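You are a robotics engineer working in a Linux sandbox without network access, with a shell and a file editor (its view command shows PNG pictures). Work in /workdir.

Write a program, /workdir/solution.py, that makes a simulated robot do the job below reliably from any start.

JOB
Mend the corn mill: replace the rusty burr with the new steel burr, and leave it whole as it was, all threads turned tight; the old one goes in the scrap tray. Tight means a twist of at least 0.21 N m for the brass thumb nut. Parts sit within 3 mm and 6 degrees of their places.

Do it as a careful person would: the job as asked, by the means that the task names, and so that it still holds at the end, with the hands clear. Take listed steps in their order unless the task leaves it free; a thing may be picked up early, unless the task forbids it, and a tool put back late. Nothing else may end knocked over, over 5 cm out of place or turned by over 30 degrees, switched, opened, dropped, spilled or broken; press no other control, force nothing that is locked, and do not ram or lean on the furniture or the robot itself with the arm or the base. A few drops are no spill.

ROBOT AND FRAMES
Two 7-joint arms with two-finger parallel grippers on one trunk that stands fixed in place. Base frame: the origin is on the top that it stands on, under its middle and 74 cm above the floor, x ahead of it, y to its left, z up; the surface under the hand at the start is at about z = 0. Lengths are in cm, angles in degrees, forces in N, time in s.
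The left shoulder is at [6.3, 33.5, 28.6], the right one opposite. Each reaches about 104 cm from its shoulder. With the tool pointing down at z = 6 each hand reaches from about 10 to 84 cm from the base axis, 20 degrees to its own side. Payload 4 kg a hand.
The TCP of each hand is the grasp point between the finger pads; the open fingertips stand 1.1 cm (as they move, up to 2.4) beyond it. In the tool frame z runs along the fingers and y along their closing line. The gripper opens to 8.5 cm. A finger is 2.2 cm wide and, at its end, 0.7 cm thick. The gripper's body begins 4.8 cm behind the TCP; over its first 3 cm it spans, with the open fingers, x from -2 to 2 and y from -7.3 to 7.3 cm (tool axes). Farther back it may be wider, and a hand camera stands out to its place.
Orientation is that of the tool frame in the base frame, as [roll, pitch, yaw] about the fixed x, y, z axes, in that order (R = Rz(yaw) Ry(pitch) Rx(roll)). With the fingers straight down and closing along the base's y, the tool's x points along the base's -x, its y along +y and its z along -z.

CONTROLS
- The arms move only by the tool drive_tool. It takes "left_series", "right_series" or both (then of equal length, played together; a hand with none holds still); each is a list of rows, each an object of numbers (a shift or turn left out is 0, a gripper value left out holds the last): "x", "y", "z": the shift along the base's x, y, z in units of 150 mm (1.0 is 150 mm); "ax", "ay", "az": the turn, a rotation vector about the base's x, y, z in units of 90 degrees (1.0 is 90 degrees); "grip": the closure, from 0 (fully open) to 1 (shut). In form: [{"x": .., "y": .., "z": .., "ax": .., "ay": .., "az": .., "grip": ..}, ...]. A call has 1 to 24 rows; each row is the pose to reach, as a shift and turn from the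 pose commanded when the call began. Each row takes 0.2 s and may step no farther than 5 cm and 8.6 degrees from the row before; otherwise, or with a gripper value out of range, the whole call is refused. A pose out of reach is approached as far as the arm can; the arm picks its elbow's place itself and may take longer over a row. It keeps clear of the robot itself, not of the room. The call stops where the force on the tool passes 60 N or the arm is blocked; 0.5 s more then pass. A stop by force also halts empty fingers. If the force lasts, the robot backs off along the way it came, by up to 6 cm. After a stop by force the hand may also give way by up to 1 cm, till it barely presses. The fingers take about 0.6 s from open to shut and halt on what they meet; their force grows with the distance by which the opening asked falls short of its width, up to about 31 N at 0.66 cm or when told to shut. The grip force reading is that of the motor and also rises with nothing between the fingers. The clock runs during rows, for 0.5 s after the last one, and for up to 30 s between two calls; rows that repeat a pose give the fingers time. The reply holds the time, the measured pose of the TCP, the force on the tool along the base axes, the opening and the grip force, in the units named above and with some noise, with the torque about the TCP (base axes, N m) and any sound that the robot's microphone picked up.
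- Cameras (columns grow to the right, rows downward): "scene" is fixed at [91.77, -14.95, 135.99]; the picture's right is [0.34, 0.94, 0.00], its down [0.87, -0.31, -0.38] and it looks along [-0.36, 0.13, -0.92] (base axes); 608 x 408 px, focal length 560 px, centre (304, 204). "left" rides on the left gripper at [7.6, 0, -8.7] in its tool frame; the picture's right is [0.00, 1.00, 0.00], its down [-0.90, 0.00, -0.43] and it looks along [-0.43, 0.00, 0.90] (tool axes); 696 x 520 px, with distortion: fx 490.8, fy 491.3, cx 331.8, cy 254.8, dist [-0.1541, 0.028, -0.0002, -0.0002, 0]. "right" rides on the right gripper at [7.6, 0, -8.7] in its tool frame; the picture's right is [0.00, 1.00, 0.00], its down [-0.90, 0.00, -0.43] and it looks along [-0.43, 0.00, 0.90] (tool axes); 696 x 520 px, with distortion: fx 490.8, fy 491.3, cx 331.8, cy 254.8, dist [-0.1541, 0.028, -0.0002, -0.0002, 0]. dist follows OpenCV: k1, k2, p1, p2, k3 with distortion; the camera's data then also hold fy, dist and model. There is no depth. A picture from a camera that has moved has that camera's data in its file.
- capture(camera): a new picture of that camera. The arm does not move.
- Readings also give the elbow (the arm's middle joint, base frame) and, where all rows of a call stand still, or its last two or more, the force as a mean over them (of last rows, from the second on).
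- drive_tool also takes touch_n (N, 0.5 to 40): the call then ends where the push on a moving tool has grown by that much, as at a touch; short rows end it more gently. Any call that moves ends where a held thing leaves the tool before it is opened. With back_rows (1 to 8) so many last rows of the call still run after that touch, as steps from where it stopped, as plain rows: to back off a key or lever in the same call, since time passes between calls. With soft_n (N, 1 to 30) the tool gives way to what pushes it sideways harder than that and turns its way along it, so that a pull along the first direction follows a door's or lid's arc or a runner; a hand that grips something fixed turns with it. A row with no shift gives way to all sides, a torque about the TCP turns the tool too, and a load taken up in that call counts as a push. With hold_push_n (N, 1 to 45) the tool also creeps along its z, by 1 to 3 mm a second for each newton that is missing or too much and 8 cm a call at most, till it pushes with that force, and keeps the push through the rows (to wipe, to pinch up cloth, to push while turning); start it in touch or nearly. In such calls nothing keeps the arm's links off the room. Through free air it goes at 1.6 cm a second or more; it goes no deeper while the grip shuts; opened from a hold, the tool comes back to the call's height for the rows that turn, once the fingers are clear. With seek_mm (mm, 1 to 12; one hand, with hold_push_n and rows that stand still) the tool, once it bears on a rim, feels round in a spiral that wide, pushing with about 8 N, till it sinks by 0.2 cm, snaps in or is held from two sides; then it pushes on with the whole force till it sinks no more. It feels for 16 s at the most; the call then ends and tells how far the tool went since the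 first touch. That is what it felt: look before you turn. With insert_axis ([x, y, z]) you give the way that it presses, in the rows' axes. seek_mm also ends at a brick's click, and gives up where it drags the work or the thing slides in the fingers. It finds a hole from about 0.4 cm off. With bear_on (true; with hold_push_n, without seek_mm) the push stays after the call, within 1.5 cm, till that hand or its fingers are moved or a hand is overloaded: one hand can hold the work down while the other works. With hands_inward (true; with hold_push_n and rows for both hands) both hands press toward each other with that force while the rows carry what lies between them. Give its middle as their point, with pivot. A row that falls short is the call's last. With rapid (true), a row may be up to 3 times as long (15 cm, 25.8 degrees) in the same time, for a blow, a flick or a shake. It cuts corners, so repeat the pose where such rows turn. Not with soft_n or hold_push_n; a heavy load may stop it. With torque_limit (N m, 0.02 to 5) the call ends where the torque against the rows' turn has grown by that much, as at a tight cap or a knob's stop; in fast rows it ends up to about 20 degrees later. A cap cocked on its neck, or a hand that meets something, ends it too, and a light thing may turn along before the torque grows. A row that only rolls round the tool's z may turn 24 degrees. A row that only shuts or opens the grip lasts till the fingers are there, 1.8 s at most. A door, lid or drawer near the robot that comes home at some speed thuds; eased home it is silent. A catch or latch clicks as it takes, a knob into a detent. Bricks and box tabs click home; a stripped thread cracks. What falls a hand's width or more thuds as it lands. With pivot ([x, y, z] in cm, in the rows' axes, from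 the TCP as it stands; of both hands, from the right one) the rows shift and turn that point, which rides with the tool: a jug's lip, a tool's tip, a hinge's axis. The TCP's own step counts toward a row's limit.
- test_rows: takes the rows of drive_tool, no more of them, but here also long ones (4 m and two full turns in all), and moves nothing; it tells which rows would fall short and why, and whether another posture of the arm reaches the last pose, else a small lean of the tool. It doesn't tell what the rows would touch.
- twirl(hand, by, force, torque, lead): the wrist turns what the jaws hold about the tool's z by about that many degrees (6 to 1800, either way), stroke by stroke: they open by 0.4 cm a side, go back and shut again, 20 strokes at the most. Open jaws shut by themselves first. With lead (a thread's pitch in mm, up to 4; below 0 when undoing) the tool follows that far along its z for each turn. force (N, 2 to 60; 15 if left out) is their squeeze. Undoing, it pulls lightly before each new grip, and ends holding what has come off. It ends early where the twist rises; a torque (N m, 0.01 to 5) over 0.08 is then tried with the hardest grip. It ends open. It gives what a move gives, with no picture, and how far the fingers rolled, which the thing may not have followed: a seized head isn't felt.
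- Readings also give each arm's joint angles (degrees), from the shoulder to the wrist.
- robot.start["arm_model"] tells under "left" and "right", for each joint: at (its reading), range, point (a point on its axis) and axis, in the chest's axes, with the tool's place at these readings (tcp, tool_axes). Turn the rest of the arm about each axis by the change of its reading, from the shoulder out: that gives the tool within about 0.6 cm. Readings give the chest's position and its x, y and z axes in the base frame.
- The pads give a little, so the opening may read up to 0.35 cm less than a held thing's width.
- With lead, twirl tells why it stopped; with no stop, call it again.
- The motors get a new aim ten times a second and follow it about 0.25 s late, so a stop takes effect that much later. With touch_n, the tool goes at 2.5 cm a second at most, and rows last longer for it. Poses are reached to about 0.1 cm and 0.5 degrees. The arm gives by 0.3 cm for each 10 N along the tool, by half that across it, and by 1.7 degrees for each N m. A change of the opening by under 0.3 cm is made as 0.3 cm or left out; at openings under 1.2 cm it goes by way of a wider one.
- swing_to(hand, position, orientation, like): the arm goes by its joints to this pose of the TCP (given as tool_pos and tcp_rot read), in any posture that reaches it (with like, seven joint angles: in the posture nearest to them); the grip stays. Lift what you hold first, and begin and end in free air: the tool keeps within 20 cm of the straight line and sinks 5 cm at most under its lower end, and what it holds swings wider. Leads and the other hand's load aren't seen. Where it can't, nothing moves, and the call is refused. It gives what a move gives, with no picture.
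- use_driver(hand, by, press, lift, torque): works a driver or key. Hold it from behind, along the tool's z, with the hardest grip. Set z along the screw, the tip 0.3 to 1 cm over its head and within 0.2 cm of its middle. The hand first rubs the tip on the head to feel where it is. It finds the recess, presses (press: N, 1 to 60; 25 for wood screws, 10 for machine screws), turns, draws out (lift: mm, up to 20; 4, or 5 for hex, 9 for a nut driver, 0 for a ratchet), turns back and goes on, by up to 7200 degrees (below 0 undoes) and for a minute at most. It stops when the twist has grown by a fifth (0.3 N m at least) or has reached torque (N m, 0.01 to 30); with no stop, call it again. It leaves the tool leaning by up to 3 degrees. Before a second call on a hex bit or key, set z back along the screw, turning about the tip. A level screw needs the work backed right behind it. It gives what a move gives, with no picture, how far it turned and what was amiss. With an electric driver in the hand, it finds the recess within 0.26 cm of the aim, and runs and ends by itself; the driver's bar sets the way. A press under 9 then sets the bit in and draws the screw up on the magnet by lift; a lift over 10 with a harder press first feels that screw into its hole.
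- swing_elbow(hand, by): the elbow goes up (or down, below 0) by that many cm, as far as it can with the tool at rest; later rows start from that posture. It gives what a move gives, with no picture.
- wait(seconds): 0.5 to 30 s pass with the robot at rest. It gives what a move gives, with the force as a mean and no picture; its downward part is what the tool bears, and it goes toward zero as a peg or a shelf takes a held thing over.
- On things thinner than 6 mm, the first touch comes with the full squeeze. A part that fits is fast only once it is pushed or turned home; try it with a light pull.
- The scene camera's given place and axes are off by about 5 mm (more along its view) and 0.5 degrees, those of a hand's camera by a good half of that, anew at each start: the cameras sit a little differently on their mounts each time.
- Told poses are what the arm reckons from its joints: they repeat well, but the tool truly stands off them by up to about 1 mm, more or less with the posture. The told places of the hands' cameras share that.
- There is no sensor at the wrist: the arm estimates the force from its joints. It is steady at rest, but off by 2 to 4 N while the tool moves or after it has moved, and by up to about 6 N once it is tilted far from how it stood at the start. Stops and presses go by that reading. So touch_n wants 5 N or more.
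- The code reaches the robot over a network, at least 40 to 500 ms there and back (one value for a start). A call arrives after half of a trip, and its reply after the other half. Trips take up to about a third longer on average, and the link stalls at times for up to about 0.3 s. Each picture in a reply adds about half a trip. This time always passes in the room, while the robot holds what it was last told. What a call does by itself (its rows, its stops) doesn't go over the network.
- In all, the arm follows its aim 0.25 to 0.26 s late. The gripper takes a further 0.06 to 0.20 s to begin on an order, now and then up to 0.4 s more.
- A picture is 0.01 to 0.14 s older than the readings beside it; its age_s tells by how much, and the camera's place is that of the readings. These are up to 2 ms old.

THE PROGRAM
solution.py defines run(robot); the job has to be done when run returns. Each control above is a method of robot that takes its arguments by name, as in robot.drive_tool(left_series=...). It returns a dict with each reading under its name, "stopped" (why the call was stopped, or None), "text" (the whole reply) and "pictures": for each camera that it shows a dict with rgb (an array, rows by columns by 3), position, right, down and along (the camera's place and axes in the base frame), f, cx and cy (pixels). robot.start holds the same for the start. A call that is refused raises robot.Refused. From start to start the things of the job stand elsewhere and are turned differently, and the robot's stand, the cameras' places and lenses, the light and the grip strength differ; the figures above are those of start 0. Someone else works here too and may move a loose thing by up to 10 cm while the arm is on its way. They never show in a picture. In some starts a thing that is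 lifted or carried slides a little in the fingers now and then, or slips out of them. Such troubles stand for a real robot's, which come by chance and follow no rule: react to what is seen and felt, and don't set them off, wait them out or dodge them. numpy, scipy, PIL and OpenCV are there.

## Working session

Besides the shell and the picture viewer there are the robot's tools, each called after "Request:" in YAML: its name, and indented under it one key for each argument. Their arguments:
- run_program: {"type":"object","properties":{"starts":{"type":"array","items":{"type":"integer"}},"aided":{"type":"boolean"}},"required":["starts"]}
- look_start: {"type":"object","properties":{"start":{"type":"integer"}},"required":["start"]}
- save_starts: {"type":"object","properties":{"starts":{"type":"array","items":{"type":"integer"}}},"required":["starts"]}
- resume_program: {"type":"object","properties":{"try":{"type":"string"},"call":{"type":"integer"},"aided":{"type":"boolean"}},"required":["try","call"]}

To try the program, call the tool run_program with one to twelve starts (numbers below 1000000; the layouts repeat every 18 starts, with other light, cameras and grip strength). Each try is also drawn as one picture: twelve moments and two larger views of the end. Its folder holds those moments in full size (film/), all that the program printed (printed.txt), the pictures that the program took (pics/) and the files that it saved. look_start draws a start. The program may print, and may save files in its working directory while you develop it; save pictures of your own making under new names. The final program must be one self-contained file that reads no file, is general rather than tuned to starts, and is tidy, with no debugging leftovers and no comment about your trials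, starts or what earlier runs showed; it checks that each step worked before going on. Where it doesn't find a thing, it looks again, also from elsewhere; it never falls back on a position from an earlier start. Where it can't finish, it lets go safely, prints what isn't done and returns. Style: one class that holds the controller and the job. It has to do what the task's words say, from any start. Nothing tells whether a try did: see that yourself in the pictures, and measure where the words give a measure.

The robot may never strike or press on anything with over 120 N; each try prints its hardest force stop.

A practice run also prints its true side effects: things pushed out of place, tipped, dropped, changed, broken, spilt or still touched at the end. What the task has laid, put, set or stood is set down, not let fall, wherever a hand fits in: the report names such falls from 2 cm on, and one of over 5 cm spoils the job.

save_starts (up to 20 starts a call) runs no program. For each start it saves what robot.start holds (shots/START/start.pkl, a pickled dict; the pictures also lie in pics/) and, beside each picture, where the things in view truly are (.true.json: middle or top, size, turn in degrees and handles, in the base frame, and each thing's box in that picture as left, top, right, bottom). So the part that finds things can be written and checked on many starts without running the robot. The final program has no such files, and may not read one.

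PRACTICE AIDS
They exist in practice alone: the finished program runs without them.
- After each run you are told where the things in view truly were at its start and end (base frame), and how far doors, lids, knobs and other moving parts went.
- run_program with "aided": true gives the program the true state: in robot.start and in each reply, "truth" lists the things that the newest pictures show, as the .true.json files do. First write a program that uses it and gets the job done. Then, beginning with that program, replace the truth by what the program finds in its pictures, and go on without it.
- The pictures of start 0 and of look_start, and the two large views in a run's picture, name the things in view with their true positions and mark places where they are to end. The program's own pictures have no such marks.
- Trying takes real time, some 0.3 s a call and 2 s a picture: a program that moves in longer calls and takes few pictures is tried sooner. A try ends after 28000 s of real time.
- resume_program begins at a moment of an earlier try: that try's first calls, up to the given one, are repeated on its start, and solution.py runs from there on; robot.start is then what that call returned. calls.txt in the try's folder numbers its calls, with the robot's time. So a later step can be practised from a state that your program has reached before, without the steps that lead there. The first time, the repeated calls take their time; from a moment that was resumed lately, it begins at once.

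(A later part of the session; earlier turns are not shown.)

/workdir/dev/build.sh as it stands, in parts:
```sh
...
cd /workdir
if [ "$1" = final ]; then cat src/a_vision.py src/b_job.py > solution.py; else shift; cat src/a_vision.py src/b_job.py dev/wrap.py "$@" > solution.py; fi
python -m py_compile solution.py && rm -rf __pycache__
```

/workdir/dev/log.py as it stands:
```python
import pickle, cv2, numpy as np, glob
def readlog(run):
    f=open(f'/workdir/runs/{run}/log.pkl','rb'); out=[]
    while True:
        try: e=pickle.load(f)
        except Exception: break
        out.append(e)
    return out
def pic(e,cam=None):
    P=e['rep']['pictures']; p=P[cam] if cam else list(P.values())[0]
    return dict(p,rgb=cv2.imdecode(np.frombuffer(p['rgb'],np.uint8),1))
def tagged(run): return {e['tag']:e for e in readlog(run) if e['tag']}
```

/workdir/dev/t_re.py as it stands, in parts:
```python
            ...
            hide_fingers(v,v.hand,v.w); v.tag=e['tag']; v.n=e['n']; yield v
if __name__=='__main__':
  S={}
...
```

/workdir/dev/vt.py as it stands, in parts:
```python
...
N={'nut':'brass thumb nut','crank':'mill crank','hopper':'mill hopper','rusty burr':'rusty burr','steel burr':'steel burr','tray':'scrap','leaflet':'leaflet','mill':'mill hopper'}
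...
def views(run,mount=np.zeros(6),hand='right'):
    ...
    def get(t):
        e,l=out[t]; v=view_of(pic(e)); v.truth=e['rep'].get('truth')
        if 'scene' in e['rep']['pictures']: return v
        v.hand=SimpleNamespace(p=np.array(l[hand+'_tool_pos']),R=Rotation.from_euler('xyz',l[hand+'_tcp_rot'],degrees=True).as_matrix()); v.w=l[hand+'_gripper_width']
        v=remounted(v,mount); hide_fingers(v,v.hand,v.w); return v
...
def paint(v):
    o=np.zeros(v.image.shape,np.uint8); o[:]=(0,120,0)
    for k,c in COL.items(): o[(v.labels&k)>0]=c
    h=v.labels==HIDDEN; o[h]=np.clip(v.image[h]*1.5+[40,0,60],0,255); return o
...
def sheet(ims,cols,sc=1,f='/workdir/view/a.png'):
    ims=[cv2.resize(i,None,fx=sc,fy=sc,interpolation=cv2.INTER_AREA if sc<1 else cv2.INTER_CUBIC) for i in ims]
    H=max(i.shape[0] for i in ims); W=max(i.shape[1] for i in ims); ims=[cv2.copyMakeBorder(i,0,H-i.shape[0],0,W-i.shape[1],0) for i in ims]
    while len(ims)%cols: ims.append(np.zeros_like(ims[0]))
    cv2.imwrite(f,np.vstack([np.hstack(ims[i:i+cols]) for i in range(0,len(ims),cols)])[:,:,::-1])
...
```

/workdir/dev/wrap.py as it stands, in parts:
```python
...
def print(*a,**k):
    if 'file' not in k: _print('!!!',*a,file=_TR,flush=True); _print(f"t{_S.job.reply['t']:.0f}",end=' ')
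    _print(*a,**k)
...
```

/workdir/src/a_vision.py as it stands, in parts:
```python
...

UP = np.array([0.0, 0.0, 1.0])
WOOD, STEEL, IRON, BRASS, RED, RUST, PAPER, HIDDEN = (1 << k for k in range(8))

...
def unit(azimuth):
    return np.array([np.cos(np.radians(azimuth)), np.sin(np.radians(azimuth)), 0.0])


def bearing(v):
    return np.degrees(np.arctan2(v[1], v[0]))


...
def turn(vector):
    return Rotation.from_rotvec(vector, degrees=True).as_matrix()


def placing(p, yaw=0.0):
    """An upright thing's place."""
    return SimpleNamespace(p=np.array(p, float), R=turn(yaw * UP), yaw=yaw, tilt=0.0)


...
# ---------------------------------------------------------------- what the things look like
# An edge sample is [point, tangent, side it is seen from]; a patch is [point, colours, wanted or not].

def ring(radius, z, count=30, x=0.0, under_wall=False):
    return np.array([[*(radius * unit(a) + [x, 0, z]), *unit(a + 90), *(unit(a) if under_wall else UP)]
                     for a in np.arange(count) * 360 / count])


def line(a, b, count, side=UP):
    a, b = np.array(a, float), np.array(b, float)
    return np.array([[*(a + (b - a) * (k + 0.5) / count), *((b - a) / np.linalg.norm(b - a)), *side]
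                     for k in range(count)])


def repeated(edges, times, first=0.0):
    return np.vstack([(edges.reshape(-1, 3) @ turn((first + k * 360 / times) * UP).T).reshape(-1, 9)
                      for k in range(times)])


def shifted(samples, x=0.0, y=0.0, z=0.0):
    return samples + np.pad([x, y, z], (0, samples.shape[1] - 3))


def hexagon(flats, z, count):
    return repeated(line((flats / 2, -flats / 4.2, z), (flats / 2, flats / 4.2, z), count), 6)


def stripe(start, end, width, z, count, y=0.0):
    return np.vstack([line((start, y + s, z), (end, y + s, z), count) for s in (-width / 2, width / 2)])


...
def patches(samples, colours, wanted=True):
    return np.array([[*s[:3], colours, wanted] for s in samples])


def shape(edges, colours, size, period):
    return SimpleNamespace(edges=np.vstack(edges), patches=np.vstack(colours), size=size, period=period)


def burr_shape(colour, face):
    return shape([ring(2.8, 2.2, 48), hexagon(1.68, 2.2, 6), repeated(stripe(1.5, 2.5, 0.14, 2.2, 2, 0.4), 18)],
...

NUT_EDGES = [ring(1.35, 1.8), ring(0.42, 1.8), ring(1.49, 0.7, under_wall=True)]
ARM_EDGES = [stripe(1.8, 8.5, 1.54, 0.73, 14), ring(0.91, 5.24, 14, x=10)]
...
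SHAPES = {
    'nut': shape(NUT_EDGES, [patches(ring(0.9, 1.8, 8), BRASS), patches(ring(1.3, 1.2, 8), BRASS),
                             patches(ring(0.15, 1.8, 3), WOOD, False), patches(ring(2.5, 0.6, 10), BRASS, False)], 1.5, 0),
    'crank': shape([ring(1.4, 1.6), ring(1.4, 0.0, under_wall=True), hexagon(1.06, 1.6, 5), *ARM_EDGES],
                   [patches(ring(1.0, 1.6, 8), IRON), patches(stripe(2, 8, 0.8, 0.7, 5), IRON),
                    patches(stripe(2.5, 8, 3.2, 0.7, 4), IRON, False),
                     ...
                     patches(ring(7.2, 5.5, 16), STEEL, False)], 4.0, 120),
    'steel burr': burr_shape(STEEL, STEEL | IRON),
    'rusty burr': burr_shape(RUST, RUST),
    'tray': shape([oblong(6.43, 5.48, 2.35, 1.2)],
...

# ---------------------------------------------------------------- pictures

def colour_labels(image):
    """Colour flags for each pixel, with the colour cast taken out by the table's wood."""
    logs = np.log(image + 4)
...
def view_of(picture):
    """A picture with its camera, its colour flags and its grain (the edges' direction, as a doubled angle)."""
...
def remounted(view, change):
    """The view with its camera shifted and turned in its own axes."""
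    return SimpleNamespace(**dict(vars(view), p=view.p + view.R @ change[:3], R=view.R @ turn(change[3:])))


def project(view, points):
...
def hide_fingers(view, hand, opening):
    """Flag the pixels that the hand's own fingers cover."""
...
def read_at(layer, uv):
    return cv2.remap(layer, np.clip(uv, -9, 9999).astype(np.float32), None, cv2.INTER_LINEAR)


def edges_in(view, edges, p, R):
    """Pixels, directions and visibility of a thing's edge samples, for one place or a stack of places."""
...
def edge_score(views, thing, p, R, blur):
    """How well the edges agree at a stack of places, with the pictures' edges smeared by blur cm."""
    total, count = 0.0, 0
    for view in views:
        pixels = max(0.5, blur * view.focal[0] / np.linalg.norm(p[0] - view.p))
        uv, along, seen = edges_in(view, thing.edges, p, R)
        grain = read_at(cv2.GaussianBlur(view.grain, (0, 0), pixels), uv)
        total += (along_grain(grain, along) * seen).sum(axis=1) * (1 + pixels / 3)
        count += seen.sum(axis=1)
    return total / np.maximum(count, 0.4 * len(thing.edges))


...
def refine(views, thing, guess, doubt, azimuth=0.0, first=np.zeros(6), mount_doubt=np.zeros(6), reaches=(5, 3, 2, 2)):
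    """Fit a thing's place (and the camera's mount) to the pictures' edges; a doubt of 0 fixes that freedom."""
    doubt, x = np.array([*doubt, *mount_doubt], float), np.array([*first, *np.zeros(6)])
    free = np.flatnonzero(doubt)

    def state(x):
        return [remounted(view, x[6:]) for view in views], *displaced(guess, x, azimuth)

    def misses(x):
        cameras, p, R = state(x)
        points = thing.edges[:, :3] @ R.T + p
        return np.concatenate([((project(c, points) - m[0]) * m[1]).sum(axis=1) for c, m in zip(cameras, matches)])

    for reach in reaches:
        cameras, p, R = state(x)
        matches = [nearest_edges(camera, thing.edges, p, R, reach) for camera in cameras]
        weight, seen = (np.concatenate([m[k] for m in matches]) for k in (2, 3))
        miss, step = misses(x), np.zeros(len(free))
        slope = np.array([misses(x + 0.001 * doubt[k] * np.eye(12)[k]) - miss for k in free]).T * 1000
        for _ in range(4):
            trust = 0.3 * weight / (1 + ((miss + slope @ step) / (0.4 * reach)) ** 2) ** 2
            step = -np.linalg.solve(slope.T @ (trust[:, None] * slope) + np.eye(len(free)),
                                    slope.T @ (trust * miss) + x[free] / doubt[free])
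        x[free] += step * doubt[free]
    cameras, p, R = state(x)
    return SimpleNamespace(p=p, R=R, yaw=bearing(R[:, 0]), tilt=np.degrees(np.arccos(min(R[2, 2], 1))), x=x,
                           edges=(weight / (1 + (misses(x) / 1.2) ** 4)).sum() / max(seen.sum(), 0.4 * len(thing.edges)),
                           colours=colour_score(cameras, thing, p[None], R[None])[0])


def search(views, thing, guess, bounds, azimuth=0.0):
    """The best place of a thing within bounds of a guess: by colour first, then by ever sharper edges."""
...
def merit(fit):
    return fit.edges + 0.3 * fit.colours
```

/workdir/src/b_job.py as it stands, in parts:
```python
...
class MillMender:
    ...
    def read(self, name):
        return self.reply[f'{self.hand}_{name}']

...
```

View /workdir/view/b1.png

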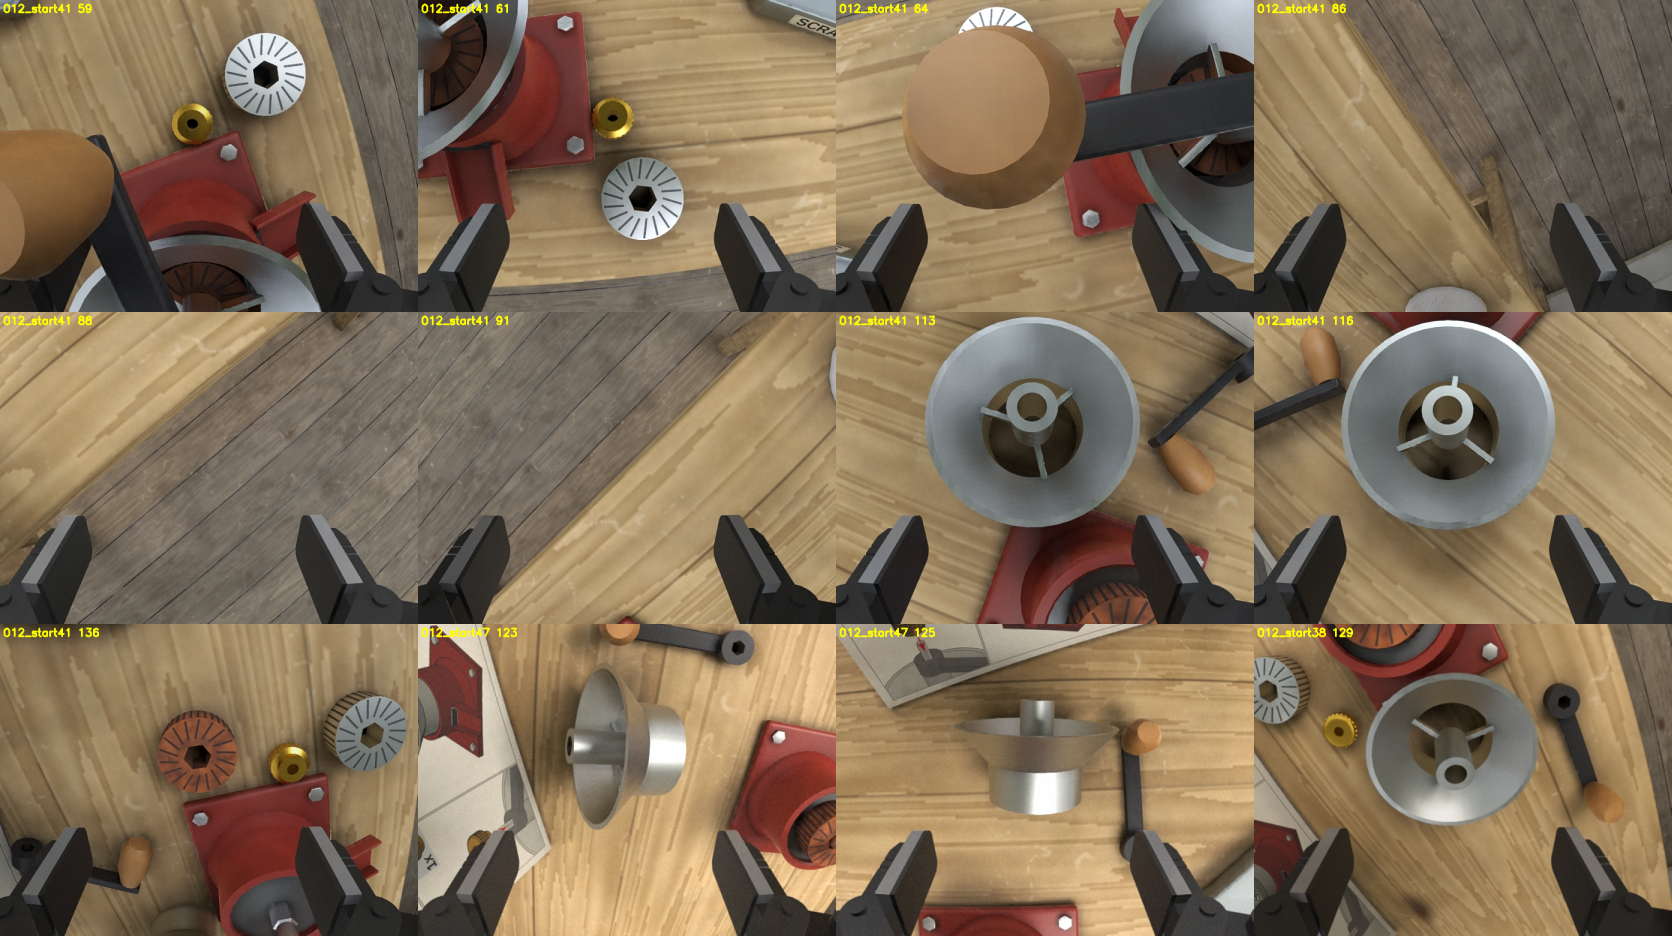

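View /workdir/view/b2.png

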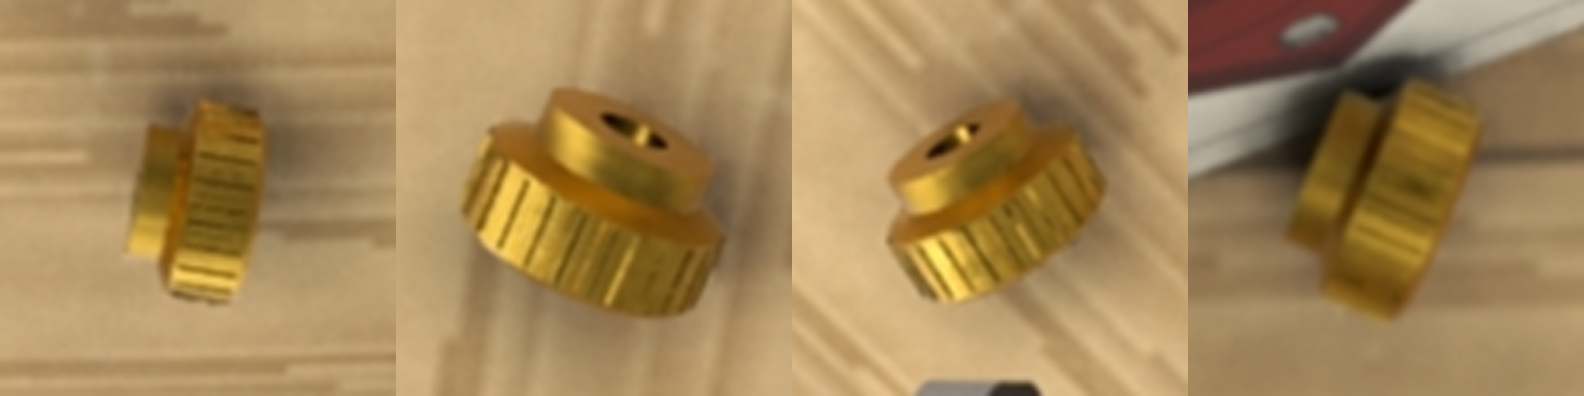

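```bash
cd /workdir; cp -r src src_011; python - <<'E'
import re
s=open('src/a_vision.py').read()
s=s.replace('''UP = np.array([0.0, 0.0, 1.0])
''','''AHEAD, LEFT, UP = np.eye(3)
''')
s=s.replace('''def placing(p, yaw=0.0):
    """An upright thing's place."""
    return SimpleNamespace(p=np.array(p, float), R=turn(yaw * UP), yaw=yaw, tilt=0.0)
''','''def place_of(p, R):
    return SimpleNamespace(p=np.array(p, float), R=R, yaw=bearing(R[:, 0]), tilt=np.degrees(np.arccos(np.clip(R[2, 2], -1, 1))))


def placing(p, yaw=0.0):
    """An upright thing's place."""
    return SimpleNamespace(p=np.array(p, float), R=turn(yaw * UP), yaw=yaw, tilt=0.0)
''')
s=s.replace('''def ring(radius, z, count=30, x=0.0, under_wall=False):
    return np.array([[*(radius * unit(a) + [x, 0, z]), *unit(a + 90), *(unit(a) if under_wall else UP)]
                     for a in np.arange(count) * 360 / count])
''','''def ring(radius, z, count=30, x=0.0, side=UP):
    """A circle on a face that looks to a side, or round a wall."""
    return np.array([[*(radius * unit(a) + [x, 0, z]), *unit(a + 90), *(unit(a) if side is WALL else side)]
                     for a in np.arange(count) * 360 / count])
''')
s=s.replace('under_wall=True','side=WALL')
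s=s.replace('''# An edge sample is [point, tangent, side it is seen from]; a patch is [point, colours, wanted or not].
''','''# An edge sample is [point, tangent, side it is seen from]; a patch is [point, colours, wanted or not].

WALL = None

''')
s=s.replace('''def shape(edges, colours, size, period):
    return SimpleNamespace(edges=np.vstack(edges), patches=np.vstack(colours), size=size, period=period)
''','''def shape(edges, colours, size, period):
    """A thing as it stands; a fit needs so many of its edge samples in view for a full score."""
    edges = np.vstack(edges)
    return SimpleNamespace(edges=edges, patches=np.vstack(colours), size=size, period=period, enough=0.4 * len(edges))
''')
s=s.replace('0.4 * len(thing.edges)','thing.enough')
s=s.replace('''    return SimpleNamespace(p=p, R=R, yaw=bearing(R[:, 0]), tilt=np.degrees(np.arccos(min(R[2, 2], 1))), x=x,
''','''    return SimpleNamespace(**vars(place_of(p, R)), x=x,
''')
s=s.replace('''

# ---------------------------------------------------------------- pictures
''','''

def outline(profile, side, count=4, x=0.0):
    """The outline of a turned wall, given as pairs of radius and height, seen from one side."""
    return np.vstack([shifted(line(r * across + z * UP, r2 * across + z2 * UP, count, side), x)
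                      for (r, z), (r2, z2) in zip(profile, profile[1:]) for across in np.cross([side, -side], UP)])


def turned(*profile):
    return np.vstack([outline(profile, -AHEAD), *(ring(r, z, side=WALL) for r, z in profile)])


def fallen(edges, colours, size, tilts):
    """The shapes of a thing that has fallen over, one for each way it can lie, with its place over the floor."""
    edges, shapes = np.vstack(edges), []
    for tilt in tilts:
        R = turn(tilt)
        points, facing = edges[:, :3] @ R.T, edges[:, 6:] @ R[2]
        round_it = [points[np.argmax(points @ unit(a))] + 1.3 * unit(a) for a in range(0, 360, 30)] @ R
        thing = shape([edges[facing > -0.5]], [*colours, patches(round_it, colours[0][0, 3], False)], size, 360)
        thing.enough, thing.rest = 0.7 * (facing > 0.15).sum(), place_of(-points[:, 2].min() * UP, R)
        shapes.append(thing)
    return shapes


def fallen_burr(colour, tilts):
    flutes = repeated(line((2.8, 0, 0.3), (2.8, 0, 1.9), 2, AHEAD), 18)
    return fallen([turned((2.8, 0), (2.8, 2.2)), SHAPES['steel burr'].edges, ring(2.8, 0, 48, side=-UP),
                   hexagon(1.68, 0, 6) * [1, 1, 1, 1, 1, 1, 1, 1, -1]], [patches(ring(2.1, 1.1, 12), colour)], 2.8, tilts)


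KNOB = [(0.8, 0.8), (1.25, 2.2), (1.4, 3.6), (0.91, 5.24)]
FALLEN = {
    'nut': fallen([turned((1.0, 0), (1.0, 0.5), (1.5, 0.75), (1.5, 1.7)), *NUT_EDGES[:2],
                   *(ring(r, z, side=-UP) for r, z in ((0.42, 0), (1.0, 0), (1.5, 0.75)))],
                  [patches(ring(1.15, 1.2, 8), BRASS), patches(ring(0.7, 0.3, 6), BRASS)], 1.5, [90 * LEFT, 180 * LEFT]),
    'crank': fallen([ring(1.4, 1.6), ring(1.4, 0, side=-UP), ring(1.4, 0, side=WALL), ring(1.4, 1.6, side=WALL),
                     *(outline(KNOB, s * LEFT, 4, 10) for s in (-1, 1)),
                     *(line((1.8, 0.77 * s, z), (8.5, 0.77 * s, z), 14, s * LEFT) for s in (-1, 1) for z in (0, 0.73))],
                    [patches(stripe(2, 9, 0.8, 0.36, 6), IRON), patches(ring(1.0, 0.8, 8), IRON),
                     patches(ring(0.6, 3.5, 6, x=10), WOOD | RUST)], 6.0, [82 * AHEAD, -82 * AHEAD]),
    'hopper': fallen([turned((3.85, 0), (3.85, 3.0), (6.19, 5.28), (6.19, 5.85)), turned((1.3, 7.0), (1.3, 7.7))[:8],
                      ring(6.19, 5.85), ring(1.3, 7.7), ring(0.74, 7.7),
                      *(ring(r, z, side=-UP) for r, z in ((3.85, 0), (3.33, 0), (6.19, 5.28), (1.2, 2.85), (0.74, 2.85)))],
                     [patches(ring(3.6, 1.5, 12), STEEL), patches(ring(5.2, 4.6, 12), STEEL)], 4.0,
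                     [67 * LEFT, 160 * LEFT, 180 * LEFT]),
    'steel burr': fallen_burr(STEEL | IRON, [90 * LEFT, 180 * LEFT]),
    'rusty burr': fallen_burr(RUST, [90 * LEFT]),
}


# ---------------------------------------------------------------- pictures
''')
open('src/a_vision.py','w').write(s)
E
cd dev; cat > t_fall.py <<'E'
"""fit all lies on logged pictures of fallen parts"""
from vt import *
def hv(run,ns):
    last=None; out={}
    for e in readlog(run):
        r=e['rep']
        if 't' in r: last=r
        if r.get('pictures') and e['n'] in ns and e['name']=='capture':
            h=list(r['pictures'])[0]; v=view_of(pic(e))
            if h!='scene':
                v=remounted(v,e['mount'])
                v.hand=SimpleNamespace(p=np.array(last[h+'_tool_pos']),R=Rotation.from_euler('xyz',last[h+'_tcp_rot'],degrees=True).as_matrix()); v.w=last[h+'_gripper_width']
                hide_fingers(v,v.hand,v.w)
            v.truth=r.get('truth'); v.n=e['n']; out[v.n]=v
    return [out[n] for n in ns]
MID={'nut':(0,0,0.9),'crank':(4.9,0,2.7),'hopper':(0,0,3.85),'steel burr':(0,0,1.1),'rusty burr':(0,0,1.1)}
CASES=[('012_start39','nut',[102,104,107,109,111],(22.4,-21.5)),('012_start42','nut',[54,56,59,61,64],(57.7,0.2)),('012_start41','nut',[54,56,59,61,136],(52,-30)),
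 ('012_start37','nut',[54,59,61,64,85,87],(48.5,-19.7)),('012_start43','nut',[54,56,59,61,83],(55.9,-13.4)),
 ('012_start37','crank',[80,82,85,87,89],(58,-16)),('012_start46','crank',[78,80,83,85,87],(29,17)),('012_start39','crank',[83,85,88],(50,27)),('012_start47','crank',[106,123,125],(56,-11)),
 ('012_start46','hopper',[101,103,106,108,110],(3.5,-22)),('012_start47','hopper',[118,120,123,125,127],(47,-7)),('012_start42','hopper',[122,127,129,131],(25,-9.5)),('012_start39','hopper',[102,107,109,111],(28,-30)),
 ('012_start38','hopper',[124,126,129,131],(41,-2.6)),('012_start37','hopper',[103,105,108,110],(39,-16)),
 ('012_start37','rusty burr',[127,132,134],(57,-27)),('012_start37','steel burr',[151,153,156,158],(51,-37))]
def overlay2(v,thing,f,im):
    uv,_,seen=edges_in(v,thing.edges,f.p,f.R)
    for a in uv[seen]: cv2.circle(im,tuple(map(int,a*8)),6,(0,255,0),-1,cv2.LINE_AA,3)
def lies(view,name,xy,reach):
    out=[]
    for thing in [SHAPES[name],*FALLEN[name]]:
        rest=getattr(thing,'rest',placing((0,0,0)))
        f=search([view],thing,place_of(rest.p+[*xy,0],rest.R),[reach,reach,0,0,0,180])
        g=search([view],thing,f,[1.5,1.5,thing.size/2,12,12,10])
        out.append((thing,rest,f,g))
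    return out
if __name__=='__main__':
  ims=[]
  for run,name,ns,xy in CASES:
    if sys.argv[1] not in name: continue
    for v in hv(run,ns):
        T=[t for t in v.truth or [] if t['name']==N[name]]; t0=time.time()
        L=lies(v,name,np.array(xy)+[5,-4],20)
        thing,rest,f,g=max(L,key=lambda l:max(merit(l[2]),merit(l[3])-0.1)); b=g if merit(g)-0.1>merit(f) else f
        c=b.p+b.R@MID[name]
        print(run[4:],v.n,name,' | '.join(f"{r.tilt:.0f}: {f.edges:.2f} {f.colours:.2f} > {g.edges:.2f} {g.colours:.2f}" for _,r,f,g in L),f"=> {b.tilt:.0f}",(T[0]['tilt'],(c-T[0]['centre']).round(1)) if T else c.round(1),f'{time.time()-t0:.0f}s')
        im=v.image.astype(np.uint8); overlay2(v,thing,b,im); uv=project(v,c[None])[0]; s=int(min(400,(SHAPES[name].size*2+2)*490/np.linalg.norm(c-v.p)*1.5))
        ims.append(cv2.resize(cv2.getRectSubPix(im,(s,s),tuple(np.clip(uv,0,690).astype(float))),(300,300),interpolation=cv2.INTER_CUBIC))
  sheet(ims,6,1,f'/workdir/view/f_{sys.argv[1]}.png')
E
(python t_fall.py nut > /tmp/n.txt 2>&1 &  python t_fall.py hopper > /tmp/h.txt 2>&1; wait); cat /tmp/n.txt /tmp/h.txt | cut -c1-220
```

```text
start39 102 nut 0: 0.16 0.94 > 0.16 0.94 | 90: 0.11 0.94 > 0.08 0.64 | 180: 0.14 0.94 > 0.14 0.94 => 0 (90, array([ 9.5, -6.3, -0.7])) 1s
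start39 104 nut 0: 0.10 1.00 > 0.19 0.93 | 90: 0.12 1.00 > 0.12 1.00 | 180: 0.12 1.00 > 0.11 0.77 => 90 (90, array([ 3.4, -5. , -0.1])) 1s
start39 107 nut 0: 0.22 0.88 > 0.22 0.82 | 90: 0.52 1.00 > 0.52 1.00 | 180: 0.30 1.00 > 0.30 1.00 => 90 (90, array([-0. ,  0. , -0.1])) 1s
start39 109 nut 0: 0.24 0.88 > 0.22 0.81 | 90: 0.51 1.00 > 0.49 1.00 | 180: 0.18 0.93 > 0.18 0.79 => 90 (90, array([-0.1, -0. , -0.1])) 2s
start39 111 nut 0: 0.26 0.69 > 0.26 0.62 | 90: 0.46 1.00 > 0.51 1.00 | 180: 0.24 0.79 > 0.24 0.79 => 90 (90, array([-0. , -0.1, -0.1])) 1s
start42 54 nut 0: 0.17 0.00 > 0.18 0.00 | 90: 0.27 0.00 > 0.24 0.00 | 180: 0.20 0.00 > 0.24 0.00 => 90 (90, array([  5.8, -24.7,   0. ])) 1s
start42 56 nut 0: 0.22 0.75 > 0.22 0.75 | 90: 0.42 1.00 > 0.42 1.00 | 180: 0.18 0.86 > 0.19 0.86 => 90 (90, array([-0. , -0.3,  0. ])) 1s
start42 59 nut 0: 0.16 0.77 > 0.17 0.77 | 90: 0.50 1.00 > 0.53 1.00 | 180: 0.21 0.71 > 0.22 0.71 => 90 (90, array([ 0.1, -0. ,  0. ])) 2s
start42 61 nut 0: 0.21 0.75 > 0.15 0.69 | 90: 0.33 0.40 > 0.34 0.37 | 180: 0.23 0.71 > 0.23 0.79 => 90 (90, array([14.2,  7. ,  0. ])) 2s
start42 64 nut 0: 0.56 0.53 > 0.63 0.59 | 90: 0.48 1.00 > 0.47 1.00 | 180: 0.16 1.00 > 0.18 1.00 => 90 (90, array([ 0. , -0.1,  0. ])) 1s
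start41 54 nut 0: 0.72 1.00 > 0.70 1.00 | 90: 0.24 1.00 > 0.25 1.00 | 180: 0.82 1.00 > 0.81 1.00 => 180 [ 52.1 -30.    0.9] 1s
start41 56 nut 0: 0.28 0.36 > 0.29 0.36 | 90: 0.25 0.43 > 0.25 0.43 | 180: 0.26 0.39 > 0.26 0.39 => 0 [ 51.8 -34.4   0.9] 1s
start41 59 nut 0: 0.42 1.00 > 0.55 1.00 | 90: 0.25 1.00 > 0.27 1.00 | 180: 0.65 1.00 > 0.64 1.00 => 180 [ 52.1 -29.9   0.9] 1s
start41 61 nut 0: 0.31 0.88 > 0.32 0.88 | 90: 0.24 1.00 > 0.15 1.00 | 180: 0.61 1.00 > 0.60 1.00 => 180 [ 52.  -29.9   0.9] 1s
start41 136 nut 0: 0.48 1.00 > 0.48 1.00 | 90: 0.26 1.00 > 0.26 1.00 | 180: 0.63 1.00 > 0.67 1.00 => 180 [ 52.1 -30.    0.9] 1s
start37 54 nut 0: 0.11 0.77 > 0.11 0.72 | 90: 0.36 0.94 > 0.35 0.94 | 180: 0.07 0.70 > 0.07 0.70 => 90 (10, array([ -7.4, -20.8,   0.4])) 1s
start37 59 nut 0: 0.70 1.00 > 0.76 1.00 | 90: 0.23 0.94 > 0.24 0.94 | 180: 0.32 1.00 > 0.36 1.00 => 0 (10, array([-0.1,  0.1, -0.2])) 1s
start37 61 nut 0: 0.77 1.00 > 0.88 0.94 | 90: 0.19 0.93 > 0.24 0.93 | 180: 0.27 1.00 > 0.42 1.00 => 0 (10, array([-0. ,  0.1, -0.2])) 1s
start37 64 nut 0: 0.90 0.94 > 0.91 0.94 | 90: 0.23 0.87 > 0.18 0.86 | 180: 0.56 1.00 > 0.57 1.00 => 0 (10, array([-0. ,  0.1, -0.2])) 1s
start37 85 nut 0: 0.71 1.00 > 0.77 1.00 | 90: 0.21 1.00 > 0.25 1.00 | 180: 0.22 1.00 > 0.31 1.00 => 0 (10, array([-0.2,  0.1, -0.2])) 1s
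start37 87 nut 0: 0.73 1.00 > 0.87 0.94 | 90: 0.28 1.00 > 0.22 0.65 | 180: 0.24 1.00 > 0.27 1.00 => 7 (10, array([-0.1, -0.1, -0.1])) 1s
start43 54 nut 0: 0.37 0.06 > 0.38 0.06 | 90: 0.32 0.00 > 0.31 0.00 | 180: 0.19 0.07 > 0.21 0.00 => 0 (0, array([-11.8, -10.1,   0. ])) 1s
start43 56 nut 0: 0.86 1.00 > 0.84 1.00 | 90: 0.24 0.79 > 0.21 1.00 | 180: 0.39 1.00 > 0.38 1.00 => 0 (0, array([ 0.1, -0. ,  0. ])) 1s
start43 59 nut 0: 0.79 1.00 > 0.79 1.00 | 90: 0.16 1.00 > 0.20 1.00 | 180: 0.32 1.00 > 0.41 1.00 => 0 (0, array([-0., -0.,  0.])) 1s
start43 61 nut 0: 0.85 1.00 > 0.87 1.00 | 90: 0.22 0.86 > 0.22 0.86 | 180: 0.31 1.00 > 0.47 1.00 => 0 (0, array([ 0., -0.,  0.])) 1s
start43 83 nut 0: 0.80 1.00 > 0.82 1.00 | 90: 0.20 1.00 > 0.18 1.00 | 180: 0.29 1.00 > 0.34 1.00 => 0 (0, array([0., 0., 0.])) 1s
start46 101 hopper 0: 0.07 0.65 > 0.09 0.65 | 67: 0.11 0.81 > 0.11 0.81 | 160: 0.11 0.78 > 0.12 0.74 | 180: 0.07 0.69 > 0.08 0.69 => 67 (67, array([  2.6, -12. ,   0.1])) 4s
start46 103 hopper 0: 0.14 0.43 > 0.14 0.43 | 67: 0.04 0.33 > 0.10 0.50 | 160: 0.06 0.58 > 0.04 0.50 | 180: 0.09 0.44 > 0.14 0.38 => 0 (67, array([-1.1, -0.2, -1.1])) 3s
start46 106 hopper 0: 0.06 0.92 > 0.06 0.92 | 67: 0.13 1.00 > 0.16 1.00 | 160: 0.05 1.00 > 0.07 0.80 | 180: 0.07 0.91 > 0.08 1.00 => 67 (67, array([  2.3, -11.5,   0.1])) 3s
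start46 108 hopper 0: 0.08 0.78 > 0.06 0.79 | 67: 0.12 1.00 > 0.17 0.94 | 160: 0.06 1.00 > 0.04 1.00 | 180: 0.10 0.91 > 0.06 0.82 => 67 (67, array([  1.7, -12.3,   0.1])) 3s
start46 110 hopper 0: 0.07 0.79 > 0.06 0.81 | 67: 0.10 1.00 > 0.14 0.90 | 160: 0.04 1.00 > 0.08 1.00 | 180: 0.08 0.83 > 0.09 0.82 => 67 (67, array([  1.2, -12.9,   0.1])) 3s
start47 118 hopper 0: 0.11 0.57 > 0.12 0.64 | 67: 0.13 0.45 > 0.13 0.53 | 160: 0.08 0.54 > 0.14 0.43 | 180: 0.10 0.35 > 0.10 0.35 => 0 (69, array([-10.5,   7.5,  -1.1])) 3s
start47 120 hopper 0: 0.14 0.71 > 0.14 0.57 | 67: 0.17 0.93 > 0.30 1.00 | 160: 0.11 0.66 > 0.11 0.67 | 180: 0.14 0.42 > 0.14 0.50 => 68 (69, array([-7.1,  9.8,  0.3])) 3s
start47 123 hopper 0: 0.12 0.68 > 0.12 0.79 | 67: 0.15 1.00 > 0.17 1.00 | 160: 0.08 0.82 > 0.10 0.77 | 180: 0.11 0.68 > 0.11 0.68 => 67 (69, array([-9.6, 11.8,  0.2])) 3s
start47 125 hopper 0: 0.15 0.92 > 0.15 0.92 | 67: 0.16 0.89 > 0.16 0.94 | 160: 0.08 0.90 > 0.11 0.82 | 180: 0.14 0.82 > 0.20 0.82 => 67 (69, array([-0.1, 11.5,  0.2])) 3s
start47 127 hopper 0: 0.17 0.61 > 0.19 0.67 | 67: 0.21 0.69 > 0.23 0.79 | 160: 0.18 0.75 > 0.18 0.75 | 180: 0.15 0.58 > 0.18 0.62 => 67 (69, array([-5.9,  9.9,  0.2])) 3s
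start42 122 hopper 0: 0.14 0.57 > 0.16 0.29 | 67: 0.07 1.00 > 0.04 0.83 | 160: 0.05 0.58 > 0.05 0.50 | 180: 0.09 0.25 > 0.08 0.25 => 67 (180, array([ 1.6, -4.2,  1.3])) 3s
start42 127 hopper 0: 0.23 0.39 > 0.28 0.57 | 67: 0.07 0.70 > 0.10 0.58 | 160: 0.28 0.58 > 0.35 0.67 | 180: 0.33 0.46 > 0.32 0.58 => 180 (180, array([ 0.1, -0. ,  0.1])) 3s
start42 129 hopper 0: 0.05 0.71 > 0.06 0.64 | 67: 0.07 0.93 > 0.07 0.93 | 160: 0.28 0.38 > 0.39 0.38 | 180: 0.32 0.29 > 0.37 0.33 => 180 (180, array([0. , 0. , 0.1])) 3s
start42 131 hopper 0: 0.16 0.50 > 0.25 0.61 | 67: 0.08 0.79 > 0.10 0.58 | 160: 0.28 0.62 > 0.39 0.46 | 180: 0.36 0.54 > 0.41 0.50 => 180 (180, array([ 0.1, -0. ,  0.1])) 3s
start39 102 hopper 0: 0.13 0.65 > 0.29 0.64 | 67: 0.24 0.72 > 0.23 0.72 | 160: 0.36 0.83 > 0.37 0.83 | 180: 0.29 0.55 > 0.43 0.72 => 160 (180, array([0.9, 1. , 2.4])) 3s
start39 107 hopper 0: 0.26 0.43 > 0.24 0.43 | 67: 0.08 0.64 > 0.07 0.78 | 160: 0.27 0.67 > 0.37 0.50 | 180: 0.28 0.50 > 0.39 0.54 => 160 (180, array([ 0.7, -0.2,  2.4])) 3s
start39 109 hopper 0: 0.28 0.54 > 0.27 0.57 | 67: 0.07 0.62 > 0.12 0.54 | 160: 0.26 0.79 > 0.38 0.62 | 180: 0.26 0.71 > 0.40 0.75 => 167 (180, array([0.1, 0.1, 0.8])) 3s
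start39 111 hopper 0: 0.25 0.36 > 0.25 0.39 | 67: 0.08 0.50 > 0.12 0.38 | 160: 0.25 0.50 > 0.38 0.50 | 180: 0.29 0.46 > 0.44 0.46 => 175 (180, array([ 0.1, -0.1,  0.3])) 3s
start38 124 hopper 0: 0.44 0.93 > 0.78 0.86 | 67: 0.19 0.78 > 0.18 0.83 | 160: 0.25 0.73 > 0.31 0.79 | 180: 0.23 0.79 > 0.38 0.79 => 8 (9, array([-0., -0., -0.])) 3s
start38 126 hopper 0: 0.40 0.89 > 0.79 0.82 | 67: 0.15 0.83 > 0.20 0.79 | 160: 0.23 0.66 > 0.27 0.70 | 180: 0.28 0.71 > 0.38 0.75 => 8 (9, array([-0. , -0.1,  0. ])) 3s
start38 129 hopper 0: 0.31 0.93 > 0.77 0.86 | 67: 0.13 0.83 > 0.13 0.82 | 160: 0.15 0.64 > 0.14 0.83 | 180: 0.12 0.69 > 0.24 0.79 => 8 (9, array([-0.1, -0.1, -0. ])) 3s
start38 131 hopper 0: 0.31 0.93 > 0.79 0.89 | 67: 0.11 0.83 > 0.13 0.66 | 160: 0.14 0.71 > 0.09 0.88 | 180: 0.11 0.74 > 0.22 0.83 => 9 (9, array([-0., -0.,  0.])) 3s
start37 103 hopper 0: 0.82 0.92 > 0.83 0.92 | 67: 0.24 0.76 > 0.27 0.76 | 160: 0.32 0.58 > 0.28 0.68 | 180: 0.33 0.85 > 0.42 0.79 => 0 (0, array([-0. , -0.1,  0.1])) 3s
start37 105 hopper 0: 0.87 1.00 > 0.87 1.00 | 67: 0.15 0.82 > 0.16 0.78 | 160: 0.26 0.77 > 0.40 0.88 | 180: 0.29 0.82 > 0.40 0.82 => 0 (0, array([ 0. , -0. ,  0.1])) 3s
start37 108 hopper 0: 0.87 1.00 > 0.88 1.00 | 67: 0.10 0.86 > 0.19 0.86 | 160: 0.21 0.63 > 0.22 0.63 | 180: 0.13 0.74 > 0.32 0.92 => 0 (0, array([ 0. , -0. ,  0.1])) 3s
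start37 110 hopper 0: 0.89 1.00 > 0.91 1.00 | 67: 0.17 0.73 > 0.20 0.77 | 160: 0.16 0.75 > 0.30 1.00 | 180: 0.13 0.88 > 0.33 1.00 => 0 (0, array([0., 0., 0.])) 3s
```

View /workdir/view/f_hopper.png

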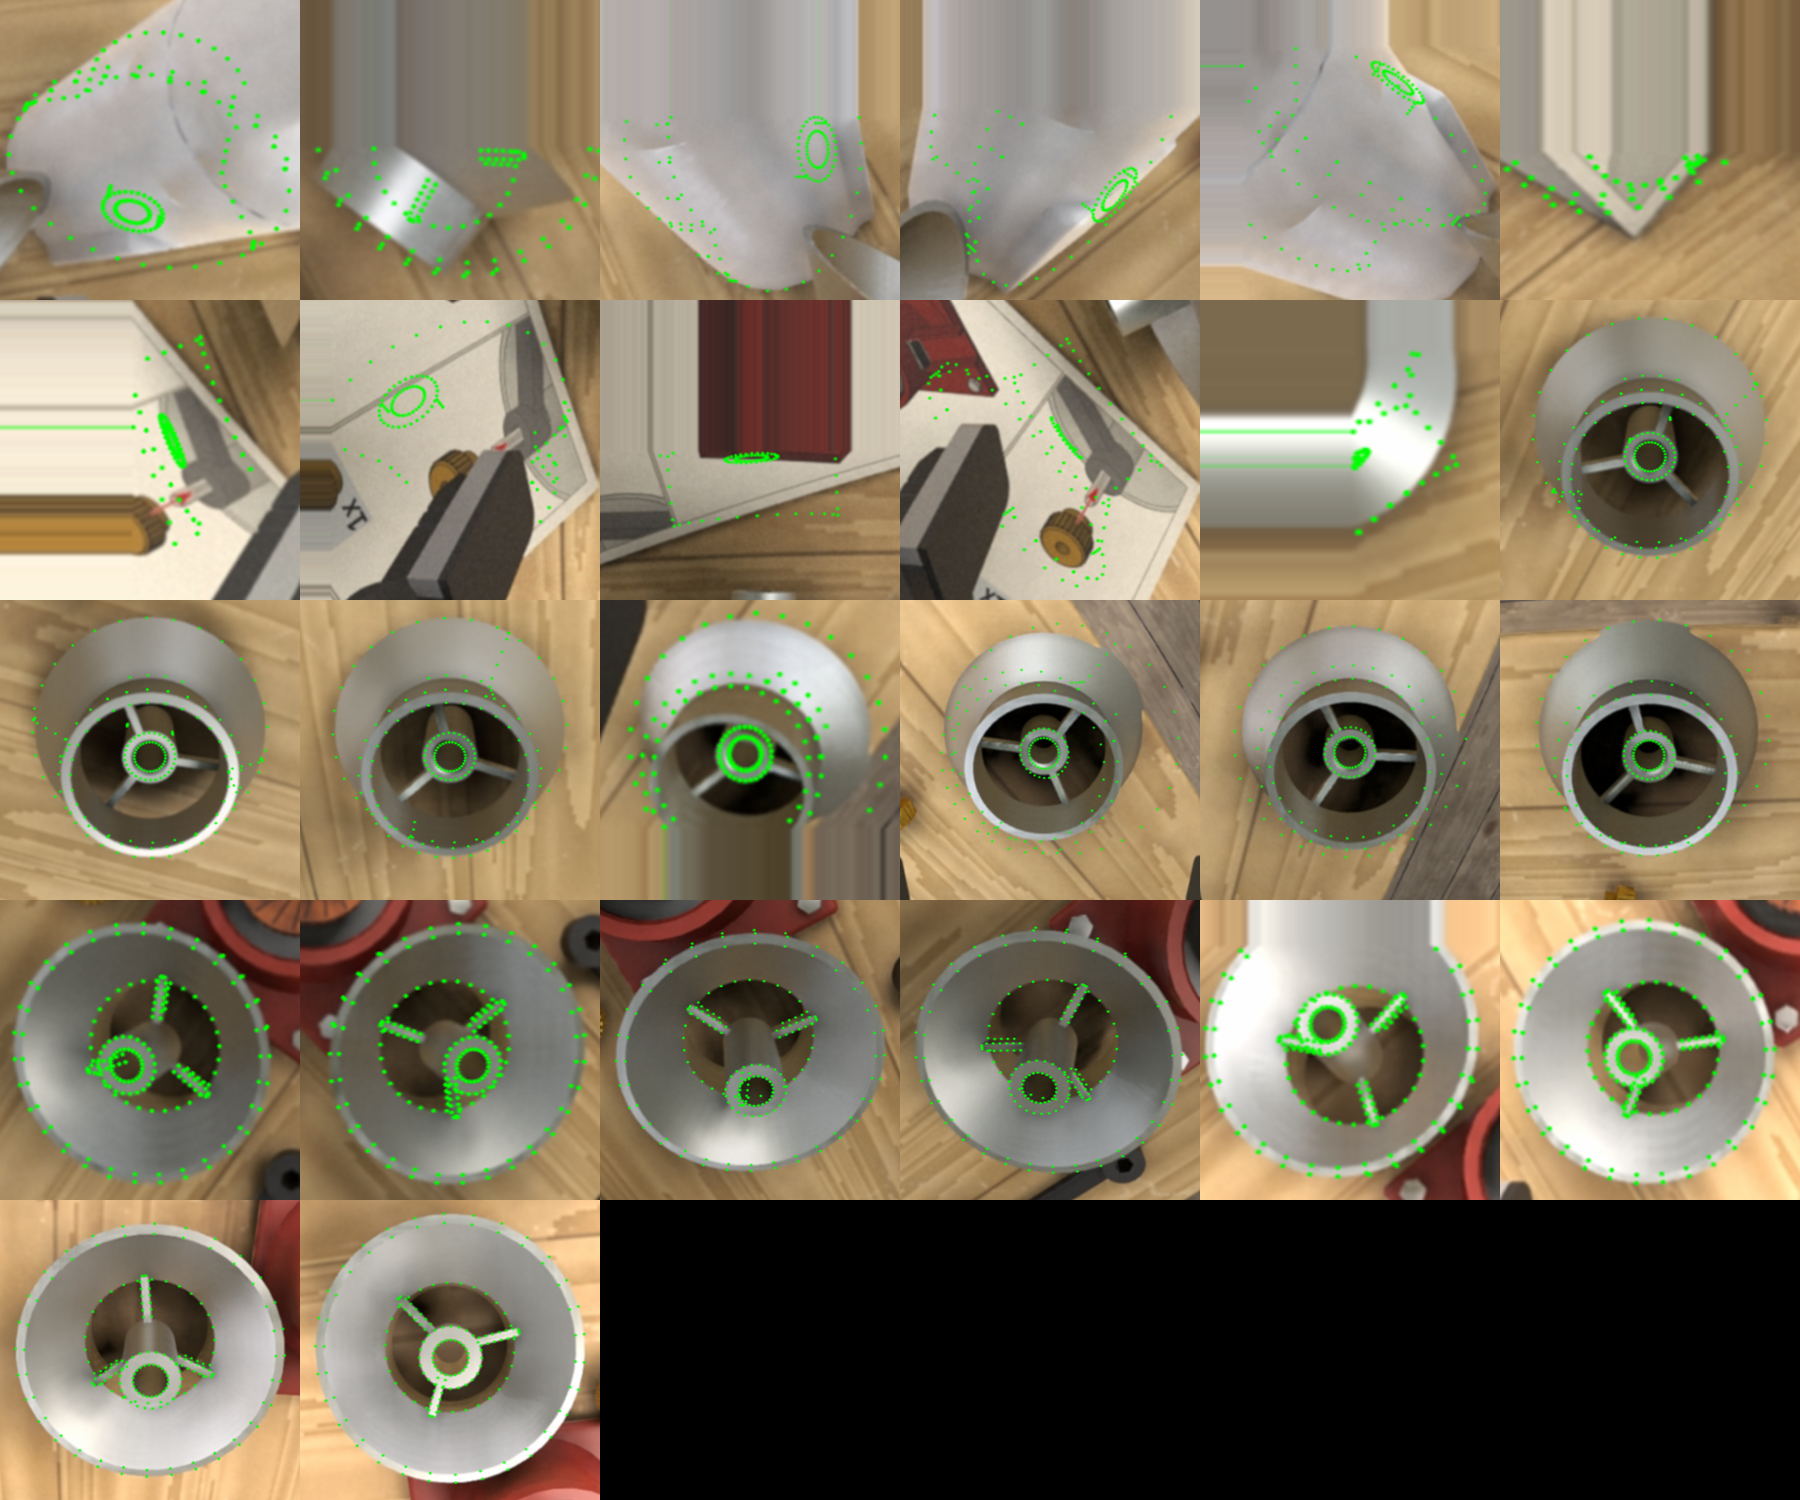

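```bash
cd /workdir/dev; cat > dims3.py <<'E'
from t_fall import *
def pose(vs,name,thing,c):
    best=None
    for yaw in range(0,360,10):
        R=turn(yaw*UP)@thing.rest.R; g=place_of(np.array(c)-R@MID[name],R)
        f=refine(vs,thing,g,[.2,.2,.2,3,3,6],reaches=(8,5,3))
        if best is None or f.edges>best.edges: best=f
    return best
def scan(sets,make,a0,b0,da=0.3,db=0.45):
    A=np.arange(-da,da+.001,0.03)+a0; B=np.arange(-db,db+.001,0.05)+b0; S=np.zeros((len(A),len(B)))
    for vs,f in sets:
      for v in vs:
        gray=v.image
        for i,a in enumerate(A):
            for j,b in enumerate(B):
                uv,al,seen=edges_in(v,make(a,b),f.p,f.R); n=al[:,::-1]*[1,-1]
                d=np.linalg.norm(read_at(gray,(uv+0.7*n)[None])-read_at(gray,(uv-0.7*n)[None]),axis=2)[0]
                S[i,j]+=(np.sqrt(d)*seen).sum()/max(len(d),1)
    i,j=np.unravel_index(S.argmax(),S.shape); return round(A[i],2),round(B[j],2),round(S.max()/np.median(S),2)
H=FALLEN['hopper']
if __name__=='__main__':
  side=[(vs,pose(vs,'hopper',H[0],c)) for vs,c in ((hv('012_start46',[106,108,110]),(3.6,-22.05,5)),(hv('012_start47',[120,123,125,127]),(47.1,-7.3,4.9)))]
  up=[(vs,pose(vs,'hopper',H[2],c)) for vs,c in ((hv('012_start42',[127,129,131]),(25.1,-9.5,3.85)),(hv('012_start39',[107,109,111]),(28.05,-30.35,1.7)))]
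  for vs,f in side+up: print(f.p.round(2),round(f.tilt,1),round(f.edges,2),(f.p+f.R@MID['hopper']).round(2))
  for r,z in((3.85,0),(3.85,3.0),(6.19,5.28),(6.19,5.85)): print('wall',r,z,scan(side,lambda a,b:ring(a,b,60,side=WALL),r,z),scan(up,lambda a,b:ring(a,b,60,side=WALL),r,z))
  for r,z in((3.85,0),(3.33,0),(6.19,5.28),(1.2,2.85),(0.74,2.85)): print('under',r,z,scan(up,lambda a,b:ring(a,b,60,side=-UP),r,z,0.24))
  for r,z in((6.19,5.85),(5.78,5.85),(1.3,7.7)): print('top',r,z,scan(side,lambda a,b:ring(a,b,60),r,z,0.15,0.3))
  ims=[]
  for vs,f in side+up:
    for v in vs[-3:][:2]:
        im=v.image.astype(np.uint8); overlay2(v,H[0] if f.tilt<100 else H[2],f,im); uv=tuple(project(v,(f.p+f.R@MID['hopper'])[None])[0].astype(float))
        ims+=[cv2.getRectSubPix(im,(380,380),uv),cv2.getRectSubPix(paint(v),(380,380),uv)]
  sheet(ims,4,1.1)
E
python dims3.py
```

```text
[  6.71 -20.57   3.26] 67.0 0.39 [  3.55 -22.18   4.77]
[ 46.81 -10.9    3.24] 69.3 0.35 [46.95 -7.3   4.6 ]
[25.11 -9.57  7.49] 178.9 0.41 [25.15 -9.52  3.65]
[ 27.98 -30.33   5.44] 179.0 0.41 [ 28.04 -30.31   1.59]
wall 3.85 0 (np.float64(3.76), np.float64(-0.05), np.float64(2.87)) (np.float64(3.73), np.float64(0.2), np.float64(3.95))
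wall 3.85 3.0 (np.float64(3.88), np.float64(3.05), np.float64(3.06)) (np.float64(3.67), np.float64(3.35), np.float64(4.11))
wall 6.19 5.28 (np.float64(5.89), np.float64(5.73), np.float64(1.92)) (np.float64(5.89), np.float64(4.83), np.float64(nan))
wall 6.19 5.85 (np.float64(5.89), np.float64(5.85), np.float64(1.83)) (np.float64(5.89), np.float64(5.4), np.float64(nan))
under 3.85 0 (np.float64(3.79), np.float64(-0.0), np.float64(1.93))
under 3.33 0 (np.float64(3.36), np.float64(-0.05), np.float64(2.35))
under 6.19 5.28 (np.float64(6.19), np.float64(5.73), np.float64(1.2))
under 1.2 2.85 (np.float64(1.32), np.float64(2.7), np.float64(2.1))
under 0.74 2.85 (np.float64(0.8), np.float64(3.0), np.float64(1.71))
top 6.19 5.85 (np.float64(6.22), np.float64(5.85), np.float64(1.47))
top 5.78 5.85 (np.float64(5.81), np.float64(5.8), np.float64(1.54))
top 1.3 7.7 (np.float64(1.33), np.float64(7.7), np.float64(1.53))/workdir/dev/dims3.py:19: RuntimeWarning: invalid value encountered in scalar divide
  i,j=np.unravel_index(S.argmax(),S.shape); return round(A[i],2),round(B[j],2),round(S.max()/np.median(S),2)
```

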